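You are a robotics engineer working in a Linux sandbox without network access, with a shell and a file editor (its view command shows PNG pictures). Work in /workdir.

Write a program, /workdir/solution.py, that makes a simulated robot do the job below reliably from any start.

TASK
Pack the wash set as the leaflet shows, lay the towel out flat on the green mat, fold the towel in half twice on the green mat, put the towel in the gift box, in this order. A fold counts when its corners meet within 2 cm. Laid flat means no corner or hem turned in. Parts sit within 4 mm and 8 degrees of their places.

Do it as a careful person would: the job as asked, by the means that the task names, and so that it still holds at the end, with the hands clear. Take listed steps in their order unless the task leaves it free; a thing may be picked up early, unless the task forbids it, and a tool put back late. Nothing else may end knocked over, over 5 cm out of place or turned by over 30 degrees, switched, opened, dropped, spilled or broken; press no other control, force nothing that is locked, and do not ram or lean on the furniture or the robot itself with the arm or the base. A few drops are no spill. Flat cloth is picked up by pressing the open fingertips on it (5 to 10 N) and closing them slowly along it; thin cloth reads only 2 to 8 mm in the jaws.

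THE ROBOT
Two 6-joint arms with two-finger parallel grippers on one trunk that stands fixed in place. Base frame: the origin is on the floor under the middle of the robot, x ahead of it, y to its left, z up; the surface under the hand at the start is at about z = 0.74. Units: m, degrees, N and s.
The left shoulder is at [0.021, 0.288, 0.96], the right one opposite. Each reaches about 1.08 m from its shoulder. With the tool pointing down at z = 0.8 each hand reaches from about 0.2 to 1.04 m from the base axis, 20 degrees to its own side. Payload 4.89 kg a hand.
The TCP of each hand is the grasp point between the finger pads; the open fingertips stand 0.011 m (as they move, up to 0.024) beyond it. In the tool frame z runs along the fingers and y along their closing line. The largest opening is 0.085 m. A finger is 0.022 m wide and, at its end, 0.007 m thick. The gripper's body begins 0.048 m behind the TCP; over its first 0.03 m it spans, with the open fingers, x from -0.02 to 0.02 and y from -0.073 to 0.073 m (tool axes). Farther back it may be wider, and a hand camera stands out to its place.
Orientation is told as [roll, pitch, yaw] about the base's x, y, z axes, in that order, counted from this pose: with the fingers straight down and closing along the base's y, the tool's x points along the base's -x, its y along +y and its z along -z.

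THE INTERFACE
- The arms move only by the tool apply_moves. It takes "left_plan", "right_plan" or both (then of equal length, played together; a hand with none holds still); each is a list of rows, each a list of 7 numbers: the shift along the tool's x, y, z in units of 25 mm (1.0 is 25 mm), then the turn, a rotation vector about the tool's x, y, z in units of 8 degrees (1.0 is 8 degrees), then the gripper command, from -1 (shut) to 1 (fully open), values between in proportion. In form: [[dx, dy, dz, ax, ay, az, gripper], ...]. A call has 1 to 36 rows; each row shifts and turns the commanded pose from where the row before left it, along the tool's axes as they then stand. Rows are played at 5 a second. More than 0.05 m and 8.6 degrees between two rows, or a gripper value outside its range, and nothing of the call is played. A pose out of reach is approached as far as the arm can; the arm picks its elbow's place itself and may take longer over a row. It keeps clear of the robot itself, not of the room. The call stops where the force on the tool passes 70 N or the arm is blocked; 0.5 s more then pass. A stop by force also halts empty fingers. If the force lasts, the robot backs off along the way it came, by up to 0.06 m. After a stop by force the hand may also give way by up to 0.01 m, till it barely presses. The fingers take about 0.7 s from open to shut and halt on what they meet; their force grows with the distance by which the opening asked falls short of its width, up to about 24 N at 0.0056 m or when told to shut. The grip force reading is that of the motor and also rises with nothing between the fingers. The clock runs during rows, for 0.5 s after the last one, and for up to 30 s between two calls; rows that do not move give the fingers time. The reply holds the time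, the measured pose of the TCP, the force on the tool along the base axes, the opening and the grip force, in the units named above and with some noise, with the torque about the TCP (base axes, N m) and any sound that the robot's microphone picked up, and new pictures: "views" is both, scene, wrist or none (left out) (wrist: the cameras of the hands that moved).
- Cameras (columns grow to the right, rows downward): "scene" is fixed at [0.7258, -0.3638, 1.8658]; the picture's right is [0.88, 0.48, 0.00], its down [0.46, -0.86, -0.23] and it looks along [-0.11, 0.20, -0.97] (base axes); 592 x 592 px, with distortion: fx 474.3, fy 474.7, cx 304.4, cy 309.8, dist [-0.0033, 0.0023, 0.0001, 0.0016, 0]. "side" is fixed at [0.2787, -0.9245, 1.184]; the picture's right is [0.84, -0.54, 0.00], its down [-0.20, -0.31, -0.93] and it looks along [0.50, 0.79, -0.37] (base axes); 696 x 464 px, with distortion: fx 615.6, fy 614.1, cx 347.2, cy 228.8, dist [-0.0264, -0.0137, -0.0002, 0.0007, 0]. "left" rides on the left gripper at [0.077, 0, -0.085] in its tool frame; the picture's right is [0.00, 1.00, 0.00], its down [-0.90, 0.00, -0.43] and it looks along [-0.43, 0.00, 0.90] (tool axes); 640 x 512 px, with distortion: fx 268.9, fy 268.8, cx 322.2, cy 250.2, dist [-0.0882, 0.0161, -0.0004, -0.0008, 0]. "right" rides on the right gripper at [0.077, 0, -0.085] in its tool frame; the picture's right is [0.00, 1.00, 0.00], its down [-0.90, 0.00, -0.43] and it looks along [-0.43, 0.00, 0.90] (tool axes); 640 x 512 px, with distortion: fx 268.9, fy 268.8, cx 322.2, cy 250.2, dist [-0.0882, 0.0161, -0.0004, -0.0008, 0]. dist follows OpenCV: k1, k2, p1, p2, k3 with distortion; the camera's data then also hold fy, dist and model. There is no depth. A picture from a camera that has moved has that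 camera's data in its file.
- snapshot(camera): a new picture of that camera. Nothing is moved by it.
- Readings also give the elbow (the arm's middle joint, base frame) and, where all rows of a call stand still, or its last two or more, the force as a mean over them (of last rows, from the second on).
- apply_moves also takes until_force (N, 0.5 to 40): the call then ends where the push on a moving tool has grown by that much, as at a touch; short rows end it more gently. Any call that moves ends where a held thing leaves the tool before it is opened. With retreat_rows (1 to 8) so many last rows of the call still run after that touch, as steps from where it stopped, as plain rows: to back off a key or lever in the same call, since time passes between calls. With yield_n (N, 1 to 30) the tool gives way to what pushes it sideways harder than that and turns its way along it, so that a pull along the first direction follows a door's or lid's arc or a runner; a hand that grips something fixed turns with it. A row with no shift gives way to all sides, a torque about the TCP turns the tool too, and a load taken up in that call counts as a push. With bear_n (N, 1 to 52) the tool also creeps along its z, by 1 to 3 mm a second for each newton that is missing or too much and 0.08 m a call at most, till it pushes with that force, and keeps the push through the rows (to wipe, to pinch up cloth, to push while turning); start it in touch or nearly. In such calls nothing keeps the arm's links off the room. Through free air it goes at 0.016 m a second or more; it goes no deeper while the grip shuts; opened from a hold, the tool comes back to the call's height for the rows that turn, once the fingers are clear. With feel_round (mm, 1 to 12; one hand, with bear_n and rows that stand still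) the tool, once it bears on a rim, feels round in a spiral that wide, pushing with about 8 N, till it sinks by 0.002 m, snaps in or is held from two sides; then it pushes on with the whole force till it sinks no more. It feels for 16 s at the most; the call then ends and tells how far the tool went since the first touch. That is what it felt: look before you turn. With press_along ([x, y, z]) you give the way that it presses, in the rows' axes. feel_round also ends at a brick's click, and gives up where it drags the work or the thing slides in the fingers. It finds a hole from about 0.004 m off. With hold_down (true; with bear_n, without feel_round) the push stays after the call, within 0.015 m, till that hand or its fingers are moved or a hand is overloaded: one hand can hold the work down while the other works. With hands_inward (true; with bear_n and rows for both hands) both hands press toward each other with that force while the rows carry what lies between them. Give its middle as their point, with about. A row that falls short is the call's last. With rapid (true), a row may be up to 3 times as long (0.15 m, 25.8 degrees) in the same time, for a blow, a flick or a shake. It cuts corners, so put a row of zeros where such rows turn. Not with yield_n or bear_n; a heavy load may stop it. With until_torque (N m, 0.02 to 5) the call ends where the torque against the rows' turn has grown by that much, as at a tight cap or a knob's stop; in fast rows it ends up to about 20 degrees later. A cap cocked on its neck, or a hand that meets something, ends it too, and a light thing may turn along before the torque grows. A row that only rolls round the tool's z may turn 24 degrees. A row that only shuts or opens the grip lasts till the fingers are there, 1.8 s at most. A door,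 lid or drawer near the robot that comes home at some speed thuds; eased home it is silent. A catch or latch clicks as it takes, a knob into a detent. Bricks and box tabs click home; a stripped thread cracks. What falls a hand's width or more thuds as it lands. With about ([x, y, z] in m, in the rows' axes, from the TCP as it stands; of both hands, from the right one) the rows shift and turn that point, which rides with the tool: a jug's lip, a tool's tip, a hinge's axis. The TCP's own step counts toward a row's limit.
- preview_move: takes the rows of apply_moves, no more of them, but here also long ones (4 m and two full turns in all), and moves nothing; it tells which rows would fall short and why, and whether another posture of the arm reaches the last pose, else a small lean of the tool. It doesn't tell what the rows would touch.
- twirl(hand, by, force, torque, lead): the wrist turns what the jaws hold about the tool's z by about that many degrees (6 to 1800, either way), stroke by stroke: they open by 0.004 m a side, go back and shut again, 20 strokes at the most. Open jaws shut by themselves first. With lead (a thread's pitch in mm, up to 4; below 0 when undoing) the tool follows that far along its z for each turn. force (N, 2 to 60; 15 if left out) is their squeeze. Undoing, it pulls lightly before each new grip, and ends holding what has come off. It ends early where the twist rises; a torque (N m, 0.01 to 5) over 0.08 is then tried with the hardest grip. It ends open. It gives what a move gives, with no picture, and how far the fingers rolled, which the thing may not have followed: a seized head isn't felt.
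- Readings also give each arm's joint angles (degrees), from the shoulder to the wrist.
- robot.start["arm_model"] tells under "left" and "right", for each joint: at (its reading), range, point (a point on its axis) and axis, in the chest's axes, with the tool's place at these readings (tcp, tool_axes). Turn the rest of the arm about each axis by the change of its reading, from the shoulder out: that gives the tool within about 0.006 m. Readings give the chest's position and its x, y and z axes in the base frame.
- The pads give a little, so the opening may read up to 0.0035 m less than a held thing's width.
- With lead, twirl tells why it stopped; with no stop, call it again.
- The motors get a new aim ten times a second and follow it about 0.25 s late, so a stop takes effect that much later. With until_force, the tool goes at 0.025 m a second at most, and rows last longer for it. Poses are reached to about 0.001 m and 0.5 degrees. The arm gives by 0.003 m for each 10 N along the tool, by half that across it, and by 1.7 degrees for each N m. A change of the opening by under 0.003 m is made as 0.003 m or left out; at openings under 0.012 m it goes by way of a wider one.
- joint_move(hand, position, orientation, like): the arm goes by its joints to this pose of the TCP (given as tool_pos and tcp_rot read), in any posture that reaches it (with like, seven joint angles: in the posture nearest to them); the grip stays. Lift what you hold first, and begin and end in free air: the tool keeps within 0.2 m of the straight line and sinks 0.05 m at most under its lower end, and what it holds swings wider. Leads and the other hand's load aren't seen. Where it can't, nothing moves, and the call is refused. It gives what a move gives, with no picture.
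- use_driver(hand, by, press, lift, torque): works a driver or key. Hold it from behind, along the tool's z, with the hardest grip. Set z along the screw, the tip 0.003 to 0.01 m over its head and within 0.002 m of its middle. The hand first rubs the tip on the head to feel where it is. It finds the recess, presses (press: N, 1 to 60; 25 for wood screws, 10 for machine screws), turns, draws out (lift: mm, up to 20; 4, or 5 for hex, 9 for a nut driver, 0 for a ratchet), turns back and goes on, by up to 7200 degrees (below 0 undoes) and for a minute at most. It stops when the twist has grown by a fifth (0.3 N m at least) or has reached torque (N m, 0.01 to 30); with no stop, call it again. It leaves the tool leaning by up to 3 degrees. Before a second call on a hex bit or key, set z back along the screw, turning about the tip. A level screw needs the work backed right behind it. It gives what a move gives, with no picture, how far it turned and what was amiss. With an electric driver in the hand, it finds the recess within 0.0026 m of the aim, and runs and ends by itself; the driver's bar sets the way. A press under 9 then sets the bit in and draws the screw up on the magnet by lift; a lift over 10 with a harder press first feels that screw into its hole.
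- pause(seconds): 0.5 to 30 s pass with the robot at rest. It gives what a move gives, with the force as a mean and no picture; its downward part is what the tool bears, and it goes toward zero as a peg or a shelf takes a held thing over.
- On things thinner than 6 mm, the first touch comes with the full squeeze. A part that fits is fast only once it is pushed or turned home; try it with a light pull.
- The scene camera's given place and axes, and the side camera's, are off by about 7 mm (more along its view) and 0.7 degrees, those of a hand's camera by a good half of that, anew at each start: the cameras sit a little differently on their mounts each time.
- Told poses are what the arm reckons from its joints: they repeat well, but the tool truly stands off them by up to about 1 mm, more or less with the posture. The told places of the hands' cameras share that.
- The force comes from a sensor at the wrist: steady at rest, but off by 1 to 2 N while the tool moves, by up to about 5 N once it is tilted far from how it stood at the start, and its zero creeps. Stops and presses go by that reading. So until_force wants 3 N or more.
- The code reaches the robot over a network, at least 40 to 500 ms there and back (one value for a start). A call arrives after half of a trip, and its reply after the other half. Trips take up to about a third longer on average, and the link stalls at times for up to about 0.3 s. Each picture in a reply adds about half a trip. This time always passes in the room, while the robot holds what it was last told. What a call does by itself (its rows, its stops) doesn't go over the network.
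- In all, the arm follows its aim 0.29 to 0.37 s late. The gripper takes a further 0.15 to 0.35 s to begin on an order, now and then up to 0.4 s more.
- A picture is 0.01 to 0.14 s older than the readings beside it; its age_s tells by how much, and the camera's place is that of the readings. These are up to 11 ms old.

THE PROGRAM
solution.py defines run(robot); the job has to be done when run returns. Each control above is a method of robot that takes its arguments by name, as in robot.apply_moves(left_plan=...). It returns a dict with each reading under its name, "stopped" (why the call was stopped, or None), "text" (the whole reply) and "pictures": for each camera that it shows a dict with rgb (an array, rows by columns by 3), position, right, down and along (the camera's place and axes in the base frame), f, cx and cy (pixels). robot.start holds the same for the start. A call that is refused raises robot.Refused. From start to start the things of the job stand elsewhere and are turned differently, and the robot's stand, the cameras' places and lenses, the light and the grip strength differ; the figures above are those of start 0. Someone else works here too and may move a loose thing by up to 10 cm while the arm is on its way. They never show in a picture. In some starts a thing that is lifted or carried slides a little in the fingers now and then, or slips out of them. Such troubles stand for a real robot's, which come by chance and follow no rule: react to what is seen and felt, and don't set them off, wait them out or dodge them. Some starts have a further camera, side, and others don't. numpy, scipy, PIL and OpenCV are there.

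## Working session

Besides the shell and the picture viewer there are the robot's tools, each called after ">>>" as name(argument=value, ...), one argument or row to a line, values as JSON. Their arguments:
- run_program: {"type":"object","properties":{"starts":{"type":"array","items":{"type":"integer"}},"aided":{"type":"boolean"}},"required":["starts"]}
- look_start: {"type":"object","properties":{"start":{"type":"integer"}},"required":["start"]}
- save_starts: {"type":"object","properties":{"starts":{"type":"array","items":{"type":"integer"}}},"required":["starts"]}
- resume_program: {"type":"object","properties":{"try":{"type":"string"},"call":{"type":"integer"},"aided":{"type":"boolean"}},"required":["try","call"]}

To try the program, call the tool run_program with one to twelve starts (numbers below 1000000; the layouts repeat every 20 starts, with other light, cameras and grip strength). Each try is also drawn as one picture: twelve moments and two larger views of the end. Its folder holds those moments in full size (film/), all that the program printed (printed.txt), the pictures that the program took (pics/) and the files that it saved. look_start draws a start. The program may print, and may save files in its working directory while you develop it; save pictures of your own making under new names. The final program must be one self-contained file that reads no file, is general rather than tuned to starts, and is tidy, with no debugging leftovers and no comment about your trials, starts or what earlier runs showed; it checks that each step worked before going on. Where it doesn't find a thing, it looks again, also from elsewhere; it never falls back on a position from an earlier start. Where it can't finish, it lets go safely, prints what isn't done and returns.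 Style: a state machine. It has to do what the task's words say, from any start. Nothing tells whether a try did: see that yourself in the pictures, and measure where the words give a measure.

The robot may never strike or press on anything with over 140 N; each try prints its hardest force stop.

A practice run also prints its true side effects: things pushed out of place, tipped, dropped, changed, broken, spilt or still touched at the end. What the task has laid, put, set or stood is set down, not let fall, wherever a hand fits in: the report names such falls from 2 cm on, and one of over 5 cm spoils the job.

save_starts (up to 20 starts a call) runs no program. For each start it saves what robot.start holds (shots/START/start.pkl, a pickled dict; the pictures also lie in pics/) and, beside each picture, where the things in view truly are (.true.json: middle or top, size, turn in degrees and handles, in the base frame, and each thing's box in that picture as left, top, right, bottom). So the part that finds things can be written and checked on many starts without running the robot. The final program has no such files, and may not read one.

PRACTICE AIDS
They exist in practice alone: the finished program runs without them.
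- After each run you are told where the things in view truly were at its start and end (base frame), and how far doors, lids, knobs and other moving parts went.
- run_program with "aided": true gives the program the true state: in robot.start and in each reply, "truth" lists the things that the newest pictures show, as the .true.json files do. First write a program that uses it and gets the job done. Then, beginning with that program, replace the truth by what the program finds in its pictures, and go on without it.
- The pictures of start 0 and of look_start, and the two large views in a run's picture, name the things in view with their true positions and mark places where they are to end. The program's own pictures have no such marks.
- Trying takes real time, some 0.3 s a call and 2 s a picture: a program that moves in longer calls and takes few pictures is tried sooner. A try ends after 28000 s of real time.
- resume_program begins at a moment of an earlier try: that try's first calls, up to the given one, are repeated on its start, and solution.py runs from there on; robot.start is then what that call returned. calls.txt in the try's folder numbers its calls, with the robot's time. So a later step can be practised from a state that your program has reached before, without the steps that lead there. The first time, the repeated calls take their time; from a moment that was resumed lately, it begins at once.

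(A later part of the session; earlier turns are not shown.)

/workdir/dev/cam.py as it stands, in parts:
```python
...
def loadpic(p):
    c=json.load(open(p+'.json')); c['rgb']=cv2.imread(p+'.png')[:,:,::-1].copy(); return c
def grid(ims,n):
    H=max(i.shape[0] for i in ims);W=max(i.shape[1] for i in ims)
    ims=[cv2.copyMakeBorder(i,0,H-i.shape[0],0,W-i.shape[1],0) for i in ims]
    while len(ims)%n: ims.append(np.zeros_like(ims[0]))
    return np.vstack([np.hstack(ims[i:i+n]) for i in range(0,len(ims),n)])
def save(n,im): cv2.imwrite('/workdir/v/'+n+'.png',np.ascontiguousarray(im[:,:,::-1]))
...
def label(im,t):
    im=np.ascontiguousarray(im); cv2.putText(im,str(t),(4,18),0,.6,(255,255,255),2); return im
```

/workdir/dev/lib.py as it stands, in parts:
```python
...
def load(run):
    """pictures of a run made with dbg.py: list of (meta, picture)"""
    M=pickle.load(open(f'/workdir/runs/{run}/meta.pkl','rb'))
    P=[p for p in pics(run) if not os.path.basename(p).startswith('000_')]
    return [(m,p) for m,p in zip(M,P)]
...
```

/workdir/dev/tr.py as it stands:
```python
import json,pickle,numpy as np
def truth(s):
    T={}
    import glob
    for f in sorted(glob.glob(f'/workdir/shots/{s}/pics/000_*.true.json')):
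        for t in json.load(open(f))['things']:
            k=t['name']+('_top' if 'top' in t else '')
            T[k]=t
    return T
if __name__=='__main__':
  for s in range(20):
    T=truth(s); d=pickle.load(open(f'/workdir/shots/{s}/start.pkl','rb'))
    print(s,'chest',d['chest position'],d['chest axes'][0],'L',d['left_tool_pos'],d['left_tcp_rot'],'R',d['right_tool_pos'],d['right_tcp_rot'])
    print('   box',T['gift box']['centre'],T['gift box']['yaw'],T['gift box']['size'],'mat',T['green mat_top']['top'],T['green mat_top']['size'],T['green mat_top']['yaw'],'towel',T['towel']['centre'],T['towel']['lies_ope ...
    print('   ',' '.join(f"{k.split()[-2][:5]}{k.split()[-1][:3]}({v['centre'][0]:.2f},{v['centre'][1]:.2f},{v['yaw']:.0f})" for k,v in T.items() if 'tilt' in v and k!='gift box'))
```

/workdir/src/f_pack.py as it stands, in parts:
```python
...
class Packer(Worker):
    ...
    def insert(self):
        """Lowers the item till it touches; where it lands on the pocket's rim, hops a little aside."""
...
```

```bash
cd /workdir; cat dev/mk.py dev/dbg.py dev/p2.py dev/lib.py
```

```text
import sys,glob
fs=sorted(glob.glob('/workdir/src/[%s]_*.py'%sys.argv[1]))+['/workdir/dev/'+f for f in sys.argv[2:]]
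open('/workdir/solution.py','w').write(''.join(open(f).read() for f in fs))
import time as _time, pickle as _pickle
_LOG=open('log.txt','w'); _T0=_time.time(); _print=print
def log(*a):
    _LOG.write(' '.join(str(np.round(x,4).tolist()) if isinstance(x,(np.ndarray,float)) else str(x) for x in a)+'\n'); _LOG.flush()
def print(*a):
    log('PRINT',*a); _print(*a)
_play=Arms.play
def _play2(s,plans,**o):
    import sys
    f=sys._getframe(1)
    while f.f_code.co_name in ('move','go','grip','shift','rise'): f=f.f_back
    r=_play(s,plans,**o); L=s.reading
    log(f"  [{f.f_code.co_name}] t={L['t']:.1f}/{_time.time()-_T0:.0f}",*[f"{h[0]} p={L[h+'_tool_pos']} r={L[h+'_tcp_rot']} F={L[h+'_force']} gap={L[h+'_finger_gap']} gf={L[h+'_grip_force']}" for h in plans],(L['stopped'] or '')[:170])
    _TXT.write(L['text']+'\n=====\n'); _TXT.flush()
    return r
_TXT=open('texts.txt','w')
Arms.play=_play2
_look=Arms.look; _N=[0]; TRUTH={}; _META=[]
class _Spy:
    def __init__(s,r): s.r=r; s.start=r.start
    def __getattr__(s,k): return getattr(s.r,k)
    def snapshot(s,camera):
        rep=s.r.snapshot(camera=camera); T=rep.get('truth',[]); T=T['things'] if isinstance(T,dict) else T
        for t in T: TRUTH[t['name']+('_top' if 'top' in t else '')]=t
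        if 'towel' in [t['name'] for t in T] and TAG[0].startswith('T'): log('   towel',TRUTH['towel']['own_corners'],TRUTH['towel']['lies_open'])
        return rep
def _look2(s,camera):
    v=_look(s,camera); _N[0]+=1
    _META.append(dict(tag=TAG[0],camera=camera,mount=s.mount.get(camera,np.zeros(6)),truth=dict(TRUTH),reading={k:v for k,v in s.reading.items() if k not in('pictures','text','truth','arm_model')}))
    _pickle.dump(_META,open('meta.pkl','wb'))
    log('  look',_N[0],camera,TAG[0])
    return v
Arms.look=_look2
def _fmt(r):
    if isinstance(r,tuple): return '('+','.join(_fmt(x) for x in r)+')'
    if isinstance(r,np.ndarray):
        if r.shape==(3,3): return 'R'+str(np.round(rotation_vector(r),1).tolist())
        return str(np.round(r,4).tolist()) if r.size<13 else f'arr{r.shape}'
    if isinstance(r,(float,np.floating)): return f'{r:.3f}'
    return str(r)[:150]
def spy(owner,name):
    f=owner[name] if isinstance(owner,dict) else getattr(owner,name)
    def g(*a,**k):
        r=f(*a,**k); log('   ',name,_fmt(r)); return r
    if isinstance(owner,dict): owner[name]=g
    else: setattr(owner,name,g)
TAG=['']
TN={'mug':'tooth mug','shampoo':'shampoo bottle','shower gel':'shower gel bottle','toothpaste':'toothpaste tube','toothbrush':'travel toothbrush','soap':'guest soap','floss':'floss pack'}
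for _n in ('fit_mark','search_mark','plan_grasp'): spy(globals(),_n)
spy(Finder,'standing')
_rf=Finder.refine
def _rf2(s,pose,reach):
    r=_rf(s,pose,reach)
    if TAG[0].split()[0]!='survey': log('    refine',s.item.bands[0][2],(r[0][0]-pose[0])*1000,r[1])
    return r
Finder.refine=_rf2
_fi=fit_item
def fit_item(*a,**k):
    r=_fi(*a,**k)
    if TAG[0].startswith('carry'): log('    held',np.round(r[0][0]*1000,1),np.round(rotation_vector(r[0][1]),1),r[1])
    return r
Packer.after_packing=None
def run(robot):
    j=Packer(_Spy(robot)); state=j.find_box
    try:
        while state:
            TAG[0]=state.__name__+' '+str(j.name); log('STATE',TAG[0]); state=state()
    except Failed as e: print('failed',e)
    print(len(j.packed),j.tries)
import sys,os,glob,pickle,json,time
sys.path.insert(0,'/workdir/dev')
for _f in sorted(glob.glob('/workdir/src/[a-g]_*.py')): exec(compile(open(_f).read(),_f,'exec'))
from cam import start,loadpic,pics,grid,label,save,ortho
from tr import truth
TN={'mug':'tooth mug','shampoo':'shampoo bottle','shower gel':'shower gel bottle','toothpaste':'toothpaste tube','toothbrush':'travel toothbrush','soap':'guest soap','floss':'floss pack'}
def tbox(s):
    m=truth(s%20)['green mat_top']['top']; return np.array([m[0]+.055,m[1]-.385,0.])
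def tplaces(s):
    T=truth(s%20); return {n:np.array([*T[k]['centre'][:2],T[k]['yaw']]) for n,k in TN.items() if k in T}
def load(run):
    """pictures of a run made with dbg.py: list of (meta, picture)"""
    M=pickle.load(open(f'/workdir/runs/{run}/meta.pkl','rb'))
    P=[p for p in pics(run) if not os.path.basename(p).startswith('000_')]
    return [(m,p) for m,p in zip(M,P)]
def ttp(m,n): t=m['truth'][TN[n]]; return np.array([*t['centre'][:2],t['yaw']])
def mview(m,p,mount=None):
    v=View(loadpic(p),m['mount'] if mount is None else mount); r=m['reading']; h=m['camera']
    if h in HANDS:
        v.tool=(np.array(r[h+'_tool_pos']),orientation(r[h+'_tcp_rot'])); v.gap=r[h+'_finger_gap']; v.hide(finger_hulls(v.tool,v.gap),3)
    return v
def overlay(v,item,pose,size=270,zoom=2,col=(255,0,0)):
    P,N=outline_of(item,pose,v); uv=v.project(pose[0]+P@pose[1].T); c=v.project(pose[0]+pose[1][:,2]*item.height*.6)
    o=c-size/2/zoom; M=np.array([[zoom,0,-o[0]*zoom],[0,zoom,-o[1]*zoom]],float)
    im=cv2.warpAffine(v.rgb,M,(size,size),flags=cv2.INTER_CUBIC)
    for q in ((uv-o)*zoom)[::2]:
        x,y=np.round(q).astype(int)
        if 0<=x<size and 0<=y<size: im[y,x]=col
    return im
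def recal(r):
    f=f'/tmp/cal_{r}.pkl'
    if not os.path.exists(f):
        L=load(r); V=[View(loadpic(p)) for m,p in L if m['tag']=='run:cal' and m['camera']=='right']
        pickle.dump(fit_mark(V,insert_mark(POCKETS),tbox(int(r.split('start')[1])),(.009,.006,.004,.002,.002),True),open(f,'wb'))
    return pickle.load(open(f,'rb'))
def runs_of(k): return sorted(os.path.basename(d) for d in glob.glob(f'/workdir/runs/{k}_*'))
def white_of(r):
    L=load(r); box,mount,_=recal(r); v=View(loadpic([p for m,p in L if m['tag']=='run:cal'][3]),mount)
    return chroma(np.median(v.plan(v.rgb,grid_round(box[:2]+[.03,-.11],(.008,.04),.002),INSERT_TOP).reshape(-1,3),0))
```

```bash
cd /workdir; python3 dev/mk.py "a-df" dbg.py p2.py; python3 -c "import ast;ast.parse(open('solution.py').read())"
```

```text
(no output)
```

>>> run_program(
  starts=[22,27,33,34,35,37,46,58],
  aided=true,
)

```text
start 22: the program crashed; ended at 62 s after 24 calls; force stops 0; side effects: ws shampoo is still touched; picture: runs/009_start22/film.png
truly, at the start (base frame, m): tooth mug middle [0.671, -0.368, 0.785], turned 72.0 degrees; shampoo bottle middle [0.669, -0.066, 0.786], turned -80.0 degrees; shower gel bottle middle [0.66, -0.228, 0.786], turned -23.0 degrees; toothpaste tube middle [0.719, -0.14, 0.793], turned 104.0 degrees; travel toothbrush middle [0.694, -0.276, 0.797], turned -84.0 degrees; guest soap middle [0.649, -0.148, 0.773], turned -60.0 degrees; floss pack middle [0.722, -0.214, 0.769], turned -32.0 degrees; towel middle [0.803, 0.422, 0.759], its own corners [[0.814, 0.511, 0.744], [0.844, 0.391, 0.742], [0.729, 0.309, 0.745], [0.732, 0.508, 0.743]], 37% lying open; green mat top [0.82, 0.155, 0.742], turned -90.0 degrees; gift box top [0.875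, -0.168, 0.744], turned -90.0 degrees; gift box middle [0.875, -0.23, 0.76], turned -90.0 degrees
truly, at the end (base frame, m): tooth mug middle [0.671, -0.368, 0.785], turned 72.0 degrees; shampoo bottle middle [0.945, -0.371, 0.852], turned -80.0 degrees; shower gel bottle middle [0.66, -0.228, 0.786], turned -23.0 degrees; toothpaste tube middle [0.719, -0.14, 0.793], turned 104.0 degrees; travel toothbrush middle [0.694, -0.276, 0.797], turned -84.0 degrees; guest soap middle [0.649, -0.148, 0.773], turned -60.0 degrees; floss pack middle [0.722, -0.214, 0.769], turned -32.0 degrees; towel middle [0.803, 0.422, 0.759], its own corners [[0.814, 0.511, 0.744], [0.844, 0.391, 0.742], [0.729, 0.309, 0.745], [0.732, 0.508, 0.743]], 37% lying open; green mat top [0.82, 0.155, 0.742], turned -90.0 degrees; gift box top [0.875, -0.168, 0.744], turned -90.0 degrees; gift box middle [0.875, -0.23, 0.76], turned -90.0 degrees; leaflet middle [1.137, -0.071, 0.873], turned -101.0 degrees
Traceback (most recent call last):
  File "solution.py", line 1051, in run
    TAG[0]=state.__name__+' '+str(j.name); log('STATE',TAG[0]); state=state()
                                                                      ~~~~~^^
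  File "solution.py", line 920, in carry
    self.fit_held([first, second])
    ~~~~~~~~~~~~~^^^^^^^^^^^^^^^^^
  File "solution.py", line 898, in fit_held
    change, _ = fits[fits[1][1] > fits[0][1] + 0.045]
                ~~~~^^^^^^^^^^^^^^^^^^^^^^^^^^^^^^^^^
TypeError: list indices must be integers or slices, not numpy.bool

start 27: the program crashed; ended at 59 s after 24 calls; force stops 0; side effects: ws shampoo is still touched; picture: runs/009_start27/film.png
truly, at the start (base frame, m): tooth mug middle [0.616, -0.329, 0.785], turned 85.0 degrees; shampoo bottle middle [0.601, -0.022, 0.786], turned 101.0 degrees; shower gel bottle middle [0.685, -0.39, 0.786], turned 63.0 degrees; toothpaste tube middle [0.624, -0.189, 0.793], turned -125.0 degrees; travel toothbrush middle [0.586, -0.135, 0.797], turned -113.0 degrees; guest soap middle [0.644, -0.086, 0.773], turned 86.0 degrees; floss pack middle [0.654, -0.023, 0.769], turned -61.0 degrees; towel middle [0.784, 0.523, 0.758], its own corners [[0.739, 0.604, 0.745], [0.835, 0.525, 0.742], [0.785, 0.388, 0.745], [0.68, 0.556, 0.743]], 36% lying open; green mat top [0.77, 0.205, 0.742], turned -90.0 degrees; gift box top [0.825, -0.118, 0.744], turned -90.0 degrees; gift box middle [0.825, -0.18, 0.76], turned -90.0 degrees
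truly, at the end (base frame, m): tooth mug middle [0.616, -0.329, 0.785], turned 85.0 degrees; shampoo bottle middle [0.894, -0.322, 0.851], turned 101.0 degrees; shower gel bottle middle [0.685, -0.39, 0.786], turned 63.0 degrees; toothpaste tube middle [0.624, -0.189, 0.793], turned -125.0 degrees; travel toothbrush middle [0.586, -0.135, 0.797], turned -113.0 degrees; guest soap middle [0.644, -0.086, 0.773], turned 86.0 degrees; floss pack middle [0.654, -0.023, 0.769], turned -61.0 degrees; towel middle [0.784, 0.523, 0.758], its own corners [[0.739, 0.604, 0.745], [0.835, 0.525, 0.742], [0.785, 0.388, 0.745], [0.68, 0.556, 0.743]], 36% lying open; green mat top [0.77, 0.205, 0.742], turned -90.0 degrees; gift box top [0.825, -0.118, 0.744], turned -90.0 degrees; gift box middle [0.825, -0.18, 0.76], turned -90.0 degrees; leaflet middle [1.162, -0.069, 0.873], turned -93.0 degrees
Traceback (most recent call last):
  File "solution.py", line 1051, in run
    TAG[0]=state.__name__+' '+str(j.name); log('STATE',TAG[0]); state=state()
                                                                      ~~~~~^^
  File "solution.py", line 920, in carry
    self.fit_held([first, second])
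    ~~~~~~~~~~~~~^^^^^^^^^^^^^^^^^
  File "solution.py", line 898, in fit_held
    change, _ = fits[fits[1][1] > fits[0][1] + 0.045]
                ~~~~^^^^^^^^^^^^^^^^^^^^^^^^^^^^^^^^^
TypeError: list indices must be integers or slices, not numpy.bool

start 33: the program crashed; ended at 59 s after 24 calls; force stops 0; side effects: ws shampoo is still touched; picture: runs/009_start33/film.png
truly, at the start (base frame, m): tooth mug middle [0.645, -0.449, 0.785], turned 163.0 degrees; shampoo bottle middle [0.639, -0.366, 0.786], turned 60.0 degrees; shower gel bottle middle [0.657, -0.193, 0.786], turned 41.0 degrees; toothpaste tube middle [0.593, -0.114, 0.793], turned -73.0 degrees; travel toothbrush middle [0.686, -0.305, 0.797], turned -102.0 degrees; guest soap middle [0.591, -0.187, 0.773], turned -156.0 degrees; floss pack middle [0.597, -0.279, 0.769], turned 142.0 degrees; towel middle [0.709, 0.383, 0.757], its own corners [[0.68, 0.471, 0.745], [0.767, 0.373, 0.743], [0.686, 0.24, 0.745], [0.612, 0.422, 0.744]], 38% lying open; green mat top [0.77, 0.105, 0.742], turned -90.0 degrees; gift box top [0.825, -0.218, 0.744], turned -90.0 degrees; gift box middle [0.825, -0.28, 0.76], turned -90.0 degrees
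truly, at the end (base frame, m): tooth mug middle [0.645, -0.449, 0.785], turned 163.0 degrees; shampoo bottle middle [0.891, -0.42, 0.852], turned 1.0 degrees; shower gel bottle middle [0.657, -0.193, 0.786], turned 41.0 degrees; toothpaste tube middle [0.593, -0.114, 0.793], turned -73.0 degrees; travel toothbrush middle [0.686, -0.305, 0.797], turned -102.0 degrees; guest soap middle [0.591, -0.187, 0.773], turned -156.0 degrees; floss pack middle [0.597, -0.279, 0.769], turned 142.0 degrees; towel middle [0.709, 0.383, 0.757], its own corners [[0.68, 0.471, 0.745], [0.767, 0.373, 0.743], [0.686, 0.24, 0.745], [0.612, 0.422, 0.744]], 38% lying open; green mat top [0.77, 0.105, 0.742], turned -90.0 degrees; gift box top [0.825, -0.218, 0.744], turned -90.0 degrees; gift box middle [0.825, -0.28, 0.76], turned -90.0 degrees; leaflet middle [1.085, -0.203, 0.873], turned -98.0 degrees
Traceback (most recent call last):
  File "solution.py", line 1051, in run
    TAG[0]=state.__name__+' '+str(j.name); log('STATE',TAG[0]); state=state()
                                                                      ~~~~~^^
  File "solution.py", line 920, in carry
    self.fit_held([first, second])
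    ~~~~~~~~~~~~~^^^^^^^^^^^^^^^^^
  File "solution.py", line 898, in fit_held
    change, _ = fits[fits[1][1] > fits[0][1] + 0.045]
                ~~~~^^^^^^^^^^^^^^^^^^^^^^^^^^^^^^^^^
TypeError: list indices must be integers or slices, not numpy.bool

start 34: the program crashed; ended at 67 s after 25 calls; force stops 0; side effects: ws shampoo is still touched; picture: runs/009_start34/film.png
truly, at the start (base frame, m): tooth mug middle [0.695, -0.58, 0.785], turned 9.0 degrees; shampoo bottle middle [0.675, -0.471, 0.786], turned 70.0 degrees; shower gel bottle middle [0.656, -0.202, 0.786], turned -176.0 degrees; toothpaste tube middle [0.711, -0.295, 0.793], turned 126.0 degrees; travel toothbrush middle [0.735, -0.412, 0.797], turned -74.0 degrees; guest soap middle [0.688, -0.361, 0.773], turned 112.0 degrees; floss pack middle [0.66, -0.262, 0.769], turned -84.0 degrees; towel middle [0.852, 0.293, 0.758], its own corners [[0.854, 0.384, 0.744], [0.904, 0.27, 0.743], [0.782, 0.161, 0.745], [0.776, 0.355, 0.743]], 38% lying open; green mat top [0.82, 0.005, 0.742], turned -90.0 degrees; gift box top [0.875, -0.318, 0.744], turned -90.0 degrees
truly, at the end (base frame, m): tooth mug middle [0.695, -0.58, 0.785], turned 9.0 degrees; shampoo bottle middle [0.942, -0.523, 0.852], turned 70.0 degrees; shower gel bottle middle [0.656, -0.202, 0.786], turned -176.0 degrees; toothpaste tube middle [0.711, -0.295, 0.793], turned 126.0 degrees; travel toothbrush middle [0.735, -0.412, 0.797], turned -74.0 degrees; guest soap middle [0.688, -0.361, 0.773], turned 112.0 degrees; floss pack middle [0.66, -0.262, 0.769], turned -84.0 degrees; towel middle [0.852, 0.293, 0.758], its own corners [[0.854, 0.384, 0.744], [0.904, 0.27, 0.743], [0.782, 0.161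, 0.745], [0.776, 0.355, 0.743]], 38% lying open; green mat top [0.82, 0.005, 0.742], turned -90.0 degrees; gift box top [0.875, -0.318, 0.744], turned -90.0 degrees; gift box middle [0.875, -0.38, 0.76], turned -90.0 degrees; leaflet middle [1.167, -0.324, 0.873], turned -85.0 degrees
Traceback (most recent call last):
  File "solution.py", line 1051, in run
    TAG[0]=state.__name__+' '+str(j.name); log('STATE',TAG[0]); state=state()
                                                                      ~~~~~^^
  File "solution.py", line 920, in carry
    self.fit_held([first, second])
    ~~~~~~~~~~~~~^^^^^^^^^^^^^^^^^
  File "solution.py", line 898, in fit_held
    change, _ = fits[fits[1][1] > fits[0][1] + 0.045]
                ~~~~^^^^^^^^^^^^^^^^^^^^^^^^^^^^^^^^^
TypeError: list indices must be integers or slices, not numpy.bool

start 35: the program crashed; ended at 60 s after 24 calls; force stops 0; side effects: ws shampoo is still touched; picture: runs/009_start35/film.png
truly, at the start (base frame, m): tooth mug middle [0.767, -0.582, 0.785], turned -18.0 degrees; shampoo bottle middle [0.766, -0.211, 0.786], turned -46.0 degrees; shower gel bottle middle [0.693, -0.42, 0.786], turned 70.0 degrees; toothpaste tube middle [0.703, -0.264, 0.793], turned -3.0 degrees; travel toothbrush middle [0.76, -0.379, 0.797], turned -88.0 degrees; guest soap middle [0.757, -0.309, 0.773], turned -76.0 degrees; floss pack middle [0.704, -0.185, 0.769], turned -93.0 degrees; towel middle [0.806, 0.359, 0.758], its own corners [[0.779, 0.446, 0.745], [0.858, 0.348, 0.742], [0.777, 0.223, 0.745], [0.713, 0.405, 0.743]], 36% lying open; green mat top [0.87, 0.055, 0.742], turned -90.0 degrees; gift box top [0.925, -0.268, 0.744], turned -90.0 degrees; gift box middle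 [0.925, -0.33, 0.76], turned -90.0 degrees
truly, at the end (base frame, m): tooth mug middle [0.767, -0.582, 0.785], turned -18.0 degrees; shampoo bottle middle [0.994, -0.47, 0.852], turned -45.0 degrees; shower gel bottle middle [0.693, -0.42, 0.786], turned 70.0 degrees; toothpaste tube middle [0.703, -0.264, 0.793], turned -3.0 degrees; travel toothbrush middle [0.76, -0.379, 0.797], turned -88.0 degrees; guest soap middle [0.757, -0.309, 0.773], turned -76.0 degrees; floss pack middle [0.704, -0.185, 0.769], turned -93.0 degrees; towel middle [0.806, 0.359, 0.758], its own corners [[0.779, 0.446, 0.745], [0.858, 0.348, 0.742], [0.777, 0.223, 0.745], [0.713, 0.405, 0.743]], 36% lying open; green mat top [0.87, 0.055, 0.742], turned -90.0 degrees; gift box top [0.925, -0.268, 0.744], turned -90.0 degrees; gift box middle [0.925, -0.33, 0.76], turned -90.0 degrees; leaflet middle [1.235, -0.259, 0.873], turned -79.0 degrees
Traceback (most recent call last):
  File "solution.py", line 1051, in run
    TAG[0]=state.__name__+' '+str(j.name); log('STATE',TAG[0]); state=state()
                                                                      ~~~~~^^
  File "solution.py", line 920, in carry
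    self.fit_held([first, second])
    ~~~~~~~~~~~~~^^^^^^^^^^^^^^^^^
  File "solution.py", line 898, in fit_held
    change, _ = fits[fits[1][1] > fits[0][1] + 0.045]
                ~~~~^^^^^^^^^^^^^^^^^^^^^^^^^^^^^^^^^
TypeError: list indices must be integers or slices, not numpy.bool

start 37: the program crashed; ended at 68 s after 24 calls; force stops 0; side effects: ws shampoo is still touched; picture: runs/009_start37/film.png
truly, at the start (base frame, m): tooth mug middle [0.711, -0.363, 0.785], turned -103.0 degrees; shampoo bottle middle [0.606, -0.044, 0.786], turned 89.0 degrees; shower gel bottle middle [0.65, -0.266, 0.786], turned -64.0 degrees; toothpaste tube middle [0.708, -0.048, 0.793], turned -15.0 degrees; travel toothbrush middle [0.729, -0.119, 0.797], turned -94.0 degrees; guest soap middle [0.645, -0.14, 0.773], turned -131.0 degrees; floss pack middle [0.712, -0.174, 0.769], turned -56.0 degrees; towel middle [0.831, 0.468, 0.757], its own corners [[0.787, 0.55, 0.745], [0.888, 0.472, 0.742], [0.821, 0.318, 0.745], [0.72, 0.495, 0.744]], 39% lying open; green mat top [0.82, 0.205, 0.742], turned -90.0 degrees; gift box top [0.875, -0.118, 0.744], turned -90.0 degrees; gift box middle [0.875, -0.18, 0.76], turned -90.0 degrees
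truly, at the end (base frame, m): tooth mug middle [0.711, -0.363, 0.785], turned -103.0 degrees; shampoo bottle middle [0.944, -0.321, 0.852], turned 90.0 degrees; shower gel bottle middle [0.65, -0.266, 0.786], turned -64.0 degrees; toothpaste tube middle [0.708, -0.048, 0.793], turned -15.0 degrees; travel toothbrush middle [0.729, -0.119, 0.797], turned -94.0 degrees; guest soap middle [0.645, -0.14, 0.773], turned -131.0 degrees; floss pack middle [0.712, -0.174, 0.769], turned -56.0 degrees; towel middle [0.831, 0.468, 0.757], its own corners [[0.787, 0.55, 0.745], [0.888, 0.472, 0.742], [0.821, 0.318, 0.745], [0.72, 0.495, 0.744]], 39% lying open; green mat top [0.82, 0.205, 0.742], turned -90.0 degrees; gift box top [0.875, -0.118, 0.744], turned -90.0 degrees; gift box middle [0.875, -0.18, 0.76], turned -90.0 degrees; leaflet middle [1.164, -0.037, 0.873], turned -92.0 degrees
Traceback (most recent call last):
  File "solution.py", line 1051, in run
    TAG[0]=state.__name__+' '+str(j.name); log('STATE',TAG[0]); state=state()
                                                                      ~~~~~^^
  File "solution.py", line 920, in carry
    self.fit_held([first, second])
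    ~~~~~~~~~~~~~^^^^^^^^^^^^^^^^^
  File "solution.py", line 898, in fit_held
    change, _ = fits[fits[1][1] > fits[0][1] + 0.045]
                ~~~~^^^^^^^^^^^^^^^^^^^^^^^^^^^^^^^^^
TypeError: list indices must be integers or slices, not numpy.bool

start 46: the program crashed; ended at 69 s after 24 calls; force stops 0; side effects: ws shampoo is still touched; picture: runs/009_start46/film.png
truly, at the start (base frame, m): tooth mug middle [0.733, -0.352, 0.785], turned -85.0 degrees; shampoo bottle middle [0.695, -0.163, 0.786], turned 81.0 degrees; shower gel bottle middle [0.674, -0.274, 0.786], turned -60.0 degrees; toothpaste tube middle [0.71, -0.028, 0.793], turned 147.0 degrees; travel toothbrush middle [0.778, -0.254, 0.797], turned -75.0 degrees; guest soap middle [0.717, -0.218, 0.773], turned 161.0 degrees; floss pack middle [0.769, -0.111, 0.769], turned 48.0 degrees; towel middle [0.81, 0.483, 0.758], its own corners [[0.809, 0.573, 0.744], [0.863, 0.461, 0.743], [0.746, 0.35, 0.745], [0.732, 0.545, 0.744]], 37% lying open; green mat top [0.87, 0.205, 0.742], turned -90.0 degrees; gift box top [0.925, -0.118, 0.744], turned -90.0 degrees; gift box middle [0.925, -0.18, 0.76], turned -90.0 degrees
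truly, at the end (base frame, m): tooth mug middle [0.733, -0.352, 0.785], turned -85.0 degrees; shampoo bottle middle [0.995, -0.321, 0.851], turned 81.0 degrees; shower gel bottle middle [0.674, -0.274, 0.786], turned -60.0 degrees; toothpaste tube middle [0.71, -0.028, 0.793], turned 147.0 degrees; travel toothbrush middle [0.778, -0.254, 0.797], turned -75.0 degrees; guest soap middle [0.717, -0.218, 0.773], turned 161.0 degrees; floss pack middle [0.769, -0.111, 0.769], turned 48.0 degrees; towel middle [0.81, 0.483, 0.758], its own corners [[0.809, 0.573, 0.744], [0.863, 0.461, 0.743], [0.746, 0.35, 0.745], [0.732, 0.545, 0.744]], 37% lying open; green mat top [0.87, 0.205, 0.742], turned -90.0 degrees; gift box top [0.925, -0.118, 0.744], turned -90.0 degrees; gift box middle [0.925, -0.18, 0.76], turned -90.0 degrees; leaflet middle [1.231, -0.042, 0.873], turned -77.0 degrees
Traceback (most recent call last):
  File "solution.py", line 1051, in run
    TAG[0]=state.__name__+' '+str(j.name); log('STATE',TAG[0]); state=state()
                                                                      ~~~~~^^
  File "solution.py", line 920, in carry
    self.fit_held([first, second])
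    ~~~~~~~~~~~~~^^^^^^^^^^^^^^^^^
  File "solution.py", line 898, in fit_held
    change, _ = fits[fits[1][1] > fits[0][1] + 0.045]
                ~~~~^^^^^^^^^^^^^^^^^^^^^^^^^^^^^^^^^
TypeError: list indices must be integers or slices, not numpy.bool

start 58: the program crashed; ended at 102 s after 38 calls; force stops 0; side effects: ws shampoo is still touched; picture: runs/009_start58/film.png
truly, at the start (base frame, m): tooth mug middle [0.679, -0.554, 0.785], turned -123.0 degrees; shampoo bottle middle [0.559, -0.169, 0.786], turned -160.0 degrees; shower gel bottle middle [0.602, -0.432, 0.786], turned -50.0 degrees; toothpaste tube middle [0.619, -0.139, 0.793], turned 121.0 degrees; travel toothbrush middle [0.624, -0.329, 0.797], turned -77.0 degrees; guest soap middle [0.574, -0.351, 0.773], turned -49.0 degrees; floss pack middle [0.604, -0.268, 0.769], turned 64.0 degrees; towel middle [0.742, 0.356, 0.758], its own corners [[0.747, 0.446, 0.744], [0.793, 0.331, 0.743], [0.664, 0.226, 0.745], [0.668, 0.423, 0.744]], 38% lying open; green mat top [0.72, 0.105, 0.742], turned -90.0 degrees; gift box top [0.775, -0.218, 0.744], turned -90.0 degrees; gift box middle [0.775, -0.28, 0.76], turned -90.0 degrees
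truly, at the end (base frame, m): tooth mug middle [0.679, -0.554, 0.785], turned -123.0 degrees; shampoo bottle middle [0.844, -0.423, 0.852], turned -151.0 degrees; shower gel bottle middle [0.602, -0.432, 0.786], turned -50.0 degrees; toothpaste tube middle [0.619, -0.139, 0.793], turned 121.0 degrees; travel toothbrush middle [0.624, -0.329, 0.797], turned -77.0 degrees; guest soap middle [0.574, -0.351, 0.773], turned -49.0 degrees; floss pack middle [0.604, -0.268, 0.769], turned 64.0 degrees; towel middle [0.742, 0.356, 0.758], its own corners [[0.747, 0.446, 0.744], [0.793, 0.331, 0.743], [0.664, 0.226, 0.745], [0.668, 0.423, 0.744]], 38% lying open; green mat top [0.72, 0.105, 0.742], turned -90.0 degrees; gift box top [0.775, -0.218, 0.744], turned -90.0 degrees; gift box middle [0.775, -0.28, 0.76], turned -90.0 degrees; leaflet middle [1.064, -0.123, 0.873], turned -87.0 degrees
Traceback (most recent call last):
  File "solution.py", line 1051, in run
    TAG[0]=state.__name__+' '+str(j.name); log('STATE',TAG[0]); state=state()
                                                                      ~~~~~^^
  File "solution.py", line 920, in carry
    self.fit_held([first, second])
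    ~~~~~~~~~~~~~^^^^^^^^^^^^^^^^^
  File "solution.py", line 898, in fit_held
    change, _ = fits[fits[1][1] > fits[0][1] + 0.045]
                ~~~~^^^^^^^^^^^^^^^^^^^^^^^^^^^^^^^^^
TypeError: list indices must be integers or slices, not numpy.bool
```

```bash
cd /workdir; sed -i 's/change, _ = fits\[fits\[1\]\[1\] > fits\[0\]\[1\] + 0.045\]/change, _ = fits[1] if fits[1][1] > fits[0][1] + 0.045 else fits[0]/' src/f_pack.py; for s in 22 27 33 34 35 37 46; do echo == $s; grep -E "standing|refine|held|fit_mark" runs/009_start$s/log.txt | sed 's/,R\[0.0, 0.0,/ R/' | cut -c1-150; done; echo; cut -c1-170 runs/009_start58/log.txt | grep -vE "^\s+\[|look"
```

```text
== 22
    fit_mark ([0.8741, -0.23, 0.0642],[0.0037, -0.0031, 0.0022, -0.0085, 0.0097, 0.0004],0.968)
    fit_mark ([0.875, -0.2298, -0.0236],[],0.995)
    standing (([0.6676, -0.0655, 0.74] R 0.0]),0.244)
    standing (([0.6706, -0.3666, 0.74] R 0.0]),0.310)
    standing (([0.6591, -0.2272, 0.74] R 0.0]),0.306)
    standing (([0.7191, -0.1387, 0.74] R 104.1]),0.427)
    standing (([0.6925, -0.2749, 0.74] R 99.7]),0.267)
    standing (([0.7218, -0.2133, 0.74] R 148.5]),0.366)
    standing (([0.6478, -0.1472, 0.74] R 120.1]),0.363)
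    refine green [0.0249, -0.076, 0.0] 0.3364
    refine yellow [0.146, -0.7659, 0.0] 0.4979
    fit_mark ([0.8741, -0.2297, 0.0496],[],0.993)
    held [-1.0, -0.3, 0.0] [0.4, 0.5, 0.0] 0.46694365
    held [-1.0, -0.3, 0.1] [0.4, 0.6, 0.0] 0.46885058
== 27
    fit_mark ([0.8241, -0.1817, 0.1036],[0.0001, -0.0007, -0.0017, 0.0011, 0.0092, 0.0004],0.990)
    fit_mark ([0.8241, -0.1815, 0.0811],[],0.974)
    standing (([0.6001, -0.0233, 0.74] R 0.0]),0.301)
    standing (([0.6159, -0.3302, 0.74] R 0.0]),0.389)
    standing (([0.6847, -0.3909, 0.74] R 0.0]),0.363)
    standing (([0.6229, -0.19, 0.74] R 55.6]),0.348)
    standing (([0.5856, -0.1361, 0.74] R 67.7]),0.316)
    standing (([0.6526, -0.0239, 0.74] R 119.0]),0.371)
    standing (([0.6425, -0.0867, 0.74] R 85.8]),0.288)
    refine green [0.3258, 0.1667, 0.0] 0.4001
    refine teal [0.3944, 0.572, 0.0] 0.336
    refine purple [0.1911, -0.0649, 0.0] 0.3708
    fit_mark ([0.8239, -0.1817, 0.1447],[],0.897)
    held [-0.8, 0.8, -0.1] [-0.2, 0.8, 0.0] 0.5407393
    held [-1.1, 0.8, -0.4] [-0.2, 0.8, 0.0] 0.5428845
== 33
    fit_mark ([0.8236, -0.2793, 0.1097],[0.0011, 0.0042, 0.0008, -0.0003, 0.0041, 0.0011],0.964)
    fit_mark ([0.8237, -0.279, 0.0018],[],0.959)
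    standing (([0.6376, -0.3646, 0.74] R 0.0]),0.435)
    standing (([0.6445, -0.4479, 0.74] R 0.0]),0.398)
    standing (([0.6556, -0.1921, 0.74] R 0.0]),0.389)
    standing (([0.592, -0.1127, 0.74] R 107.5]),0.351)
    standing (([0.6853, -0.3037, 0.74] R 76.3]),0.371)
    standing (([0.5958, -0.2774, 0.74] R 142.4]),0.410)
    standing (([0.5899, -0.1865, 0.74] R 24.2]),0.339)
    refine green [0.1274, -0.602, 0.0] 0.382
    refine pink [-0.1482, -0.3254, 0.0] 0.3828
    refine teal [0.2163, -0.3707, 0.0] 0.3672
    refine purple [0.5899, -0.3383, 0.0] 0.4478
    fit_mark ([0.8235, -0.2795, 0.1147],[],0.971)
    held [0.9, -0.1, -0.1] [0.6, 1.0, 0.0] 0.5126527
    held [0.6, -0.1, -0.8] [0.6, 0.7, 0.0] 0.5206341
== 34
    fit_mark ([0.8745, -0.3803, -0.1448],[-0.0021, 0.0012, -0.0006, 0.0014, -0.0001, -0.0005],0.979)
    fit_mark ([0.8739, -0.3808, -0.1986],[],0.949)
    standing (([0.6745, -0.4708, 0.74] R 0.0]),0.427)
    standing (([0.6942, -0.5803, 0.74] R 0.0]),0.422)
    standing (([0.6559, -0.2018, 0.74] R 0.0]),0.375)
    standing (([0.711, -0.2949, 0.74] R 125.9]),0.403)
    standing (([0.7341, -0.4121, 0.74] R 102.4]),0.345)
    standing (([0.6598, -0.2625, 0.74] R 96.4]),0.418)
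    standing (([0.6878, -0.3613, 0.74] R 111.1]),0.456)
    refine green [-0.1217, -0.0132, 0.0] 0.3749
    refine pink [0.3822, -0.0855, 0.0] 0.4082
    refine yellow [0.0697, -0.0169, 0.0] 0.415
    fit_mark ([0.8747, -0.3801, -0.1858],[],0.929)
    held [-0.5, 0.1, -0.1] [-0.0, 0.8, 0.0] 0.5315147
    held [-0.9, 0.4, -0.4] [0.2, 0.8, 0.0] 0.5334043
== 35
    fit_mark ([0.9256, -0.3307, 0.1637],[-0.0025, 0.0042, 0.0061, -0.0053, 0.0029, -0.0103],0.992)
    fit_mark ([0.9259, -0.33, 0.1924],[],0.959)
    standing (([0.7661, -0.2112, 0.74] R 0.0]),0.390)
    standing (([0.7692, -0.5828, 0.74] R 0.0]),0.346)
    standing (([0.6938, -0.4202, 0.74] R 0.0]),0.346)
    standing (([0.7034, -0.2641, 0.74],R[-0.0, -0.0, -2.8]),0.386)
    standing (([0.7609, -0.3786, 0.74] R 93.4]),0.388)
    standing (([0.7047, -0.1857, 0.74] R 86.9]),0.339)
    standing (([0.758, -0.3096, 0.74] R 103.8]),0.396)
    refine green [0.5392, 0.1197, 0.0] 0.4
    refine blue [0.8213, -0.6256, 0.0] 0.4536
    refine purple [0.4849, -0.0777, 0.0] 0.4167
    refine yellow [0.7289, -0.4431, 0.0] 0.3828
    fit_mark ([0.9252, -0.331, 0.1367],[],0.942)
    held [0.0, 0.2, -0.1] [0.2, 0.5, 0.0] 0.49498475
    held [-0.1, 0.2, -0.5] [0.2, 0.3, 0.0] 0.49890113
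== 37
    fit_mark ([0.8743, -0.1812, 0.329],[0.0012, 0.0007, -0.0014, 0.0024, -0.0016, 0.0009],1.000)
    fit_mark ([0.8751, -0.1802, 0.2958],[],1.000)
    standing (([0.6055, -0.0452, 0.74] R 0.0]),0.383)
    standing (([0.7116, -0.3639, 0.74] R 0.0]),0.351)
    standing (([0.6504, -0.2666, 0.74] R 0.0]),0.313)
    standing (([0.7069, -0.0485, 0.74] R -16.1]),0.422)
    standing (([0.7279, -0.119, 0.74] R 84.9]),0.332)
    standing (([0.712, -0.1742, 0.74] R 125.1]),0.388)
    standing (([0.6439, -0.1415, 0.74] R 50.4]),0.376)
    refine green [0.017, 0.6693, 0.0] 0.4016
    refine blue [1.8268, -0.1932, 0.0] 0.5388
    refine yellow [1.1795, 0.4266, 0.0] 0.4546
    fit_mark ([0.874, -0.1814, 0.3071],[],0.986)
    held [-0.3, 0.7, -0.1] [-0.1, 0.9, 0.0] 0.5314238
    held [-0.8, 0.9, -0.9] [0.0, 0.7, 0.0] 0.541001
== 46
    fit_mark ([0.9241, -0.1795, 0.2959],[0.0035, 0.0021, -0.0055, -0.0021, 0.0034, -0.0056],0.983)
    fit_mark ([0.9246, -0.1789, 0.2637],[],0.939)
    standing (([0.6942, -0.1631, 0.74] R 0.0]),0.355)
    standing (([0.7336, -0.3518, 0.74] R 0.0]),0.392)
    standing (([0.6744, -0.2738, 0.74] R 0.0]),0.356)
    standing (([0.7094, -0.027, 0.74] R 146.9]),0.442)
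    standing (([0.7782, -0.2528, 0.74] R 101.5]),0.351)
    standing (([0.7685, -0.1104, 0.74] R 48.3]),0.470)
    standing (([0.8426, -0.5908, 0.74] R 83.5]),0.050)
    refine green [-0.5938, -0.0061, 0.0] 0.3652
    refine orange [-0.3603, 0.3718, 0.0] 0.4186
    fit_mark ([0.9235, -0.1797, 0.3507],[],0.958)
    held [-1.0, 0.0, -0.0] [0.4, 1.0, 0.0] 0.5054999
    held [-1.3, 0.0, -0.5] [0.4, 0.8, 0.0] 0.507254

STATE find_box None
    search_mark ([0.758, -0.248, 0.0],0.817)
    search_mark ([0.77, -0.284, 0.0],0.779)
STATE calibrate None
    search_mark ([0.77, -0.284, 0.0],0.769)
    fit_mark ([0.7749, -0.281, 0.0379],[0.0014, 0.0011, -0.0005, -0.0082, 0.0035, -0.0068],0.999)
STATE survey None
    fit_mark ([0.7749, -0.2809, 0.0226],[],0.990)
    standing (([0.5583, -0.1706, 0.74],R[0.0, 0.0, 0.0]),0.382)
    standing (([0.6792, -0.5545, 0.74],R[0.0, 0.0, 0.0]),0.323)
    standing (([0.6015, -0.4326, 0.74],R[0.0, 0.0, 0.0]),0.338)
    standing (([0.6192, -0.1397, 0.74],R[0.0, 0.0, 120.4]),0.452)
    standing (([0.6239, -0.3296, 0.74],R[0.0, 0.0, 100.6]),0.308)
    standing (([0.6041, -0.2685, 0.74],R[0.0, 0.0, 64.7]),0.391)
    standing (([0.5741, -0.3516, 0.74],R[0.0, 0.0, 129.8]),0.384)
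STATE choose_item None
STATE approach shampoo
    plan_grasp Grasp(width=0.032, height=0.046, tilt=0, pick_yaw=0, put_yaw=0)
    refine green [-0.3478, 0.5008, 0.0] 0.34
    refine purple [0.0969, 0.3571, 0.0] 0.4316
STATE take shampoo
    plan_grasp Grasp(width=0.032, height=0.046, tilt=0, pick_yaw=0, put_yaw=0)
STATE carry shampoo
STATE lost shampoo
STATE survey shampoo
    fit_mark ([0.7752, -0.281, 0.0437],[],0.981)
    standing (([0.5577, -0.1743, 0.74],R[0.0, 0.0, 0.0]),0.392)
    standing (([0.6801, -0.5552, 0.74],R[0.0, 0.0, 0.0]),0.359)
    standing (([0.6017, -0.4328, 0.74],R[0.0, 0.0, 0.0]),0.316)
    standing (([0.6191, -0.1395, 0.74],R[0.0, 0.0, 119.9]),0.437)
    standing (([0.6242, -0.3295, 0.74],R[0.0, 0.0, 104.3]),0.313)
    standing (([0.6043, -0.2685, 0.74],R[0.0, 0.0, 64.7]),0.397)
    standing (([0.574, -0.3516, 0.74],R[0.0, 0.0, 130.3]),0.396)
STATE choose_item shampoo
STATE approach shampoo
    plan_grasp Grasp(width=0.032, height=0.046, tilt=0, pick_yaw=0, put_yaw=0)
    refine green [-0.6761, 0.44, 0.0] 0.3405
STATE take shampoo
    plan_grasp Grasp(width=0.032, height=0.046, tilt=0, pick_yaw=0, put_yaw=0)
STATE carry shampoo
    fit_mark ([0.775, -0.2807, 0.0655],[],0.965)
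    held [-0.7, 0.7, -0.1] [0.1, 0.9, 0.0] 0.5576341
    held [-1.0, 0.7, -0.7] [0.1, 0.6, 0.0] 0.56347555
```

```bash
cd /workdir; grep -A8 "STATE take" runs/009_start58/log.txt | cut -c1-330 | head -14; grep -B1 -A12 "left the tool" runs/009_start58/texts.txt | cut -c1-400 | head -30; python3 - <<'E'
import sys; sys.path.insert(0,'dev')
from lib import *
L=load('009_start46')
ims=[label(loadpic(p)['rgb'],m['tag']) for m,p in L if m['tag'].startswith('survey')]
save(grid(ims,2),'v/a.png') if False else cv2.imwrite('v/a.png',np.hstack(ims)[...,::-1])
E
```

```text
STATE take shampoo
    plan_grasp Grasp(width=0.032, height=0.046, tilt=0, pick_yaw=0, put_yaw=0)
  [take] t=47.6/126 r p=[0.5585, -0.1697, 0.8998] r=[0.0, 0.0, -0.1] F=[0.0, -0.1, 0.3] gap=0.0428 gf=0.0 
  [take] t=52.3/132 r p=[0.5583, -0.1697, 0.8084] r=[0.0, 0.1, -0.1] F=[-0.2, -0.2, 0.8] gap=0.0428 gf=0.1 
  [take] t=54.1/134 r p=[0.5583, -0.1697, 0.8085] r=[0.0, 0.1, -0.1] F=[-0.2, -0.3, 1.5] gap=0.0319 gf=19.5 
STATE carry shampoo
  [carry] t=55.5/136 r p=[0.5581, -0.1696, 0.8844] r=[0.0, 0.0, -0.1] F=[-0.2, -0.4, -0.5] gap=0.0229 gf=0.0 stopped in row 4 (right hand): the held thing left the tool; the commanded pose is now the measured one
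STATE lost shampoo
  [lost] t=57.3/138 r p=[0.5581, -0.1696, 0.8848] r=[0.0, 0.0, -0.1] F=[0.0, -0.5, -0.5] gap=0.0428 gf=0.0 
--
STATE take shampoo
    plan_grasp Grasp(width=0.032, height=0.046, tilt=0, pick_yaw=0, put_yaw=0)
  [take] t=88.5/196 r p=[0.5577, -0.1743, 0.9001] r=[-0.1, 0.1, 0.0] F=[0.1, -0.2, 0.0] gap=0.0428 gf=0.1 
  [take] t=93.1/201 r p=[0.5571, -0.1736, 0.8085] r=[-0.1, 0.1, 0.0] F=[0.2, 0.0, 0.4] gap=0.0428 gf=0.1 
chest axes: [[1.0, 0.0, 0.0], [0.0, 1.0, 0.0], [0.0, 0.0, 1.0]]
stopped in row 4 (right hand): the held thing left the tool; the commanded pose is now the measured one
=====
t: 57.3
left_tool_pos: [0.4191, 0.55, 1.0797]
left_tcp_rot: [0.0, 0.0, 0.0]
left_force: [-0.5, 0.3, -0.3]
left_mean force: [-0.34, 0.28, 0.09]
left_ft_torque: [-0.05, -0.06, 0.0]
left_finger_gap: 0.0853
left_grip_force: 0.0
left_joint angles: [-40.5, -18.1, 0.0, 114.3, 96.2, 90.0, -40.5]
left_elbow: [-0.0359, 0.3289, 1.364]
right_tool_pos: [0.5581, -0.1696, 0.8848]
```

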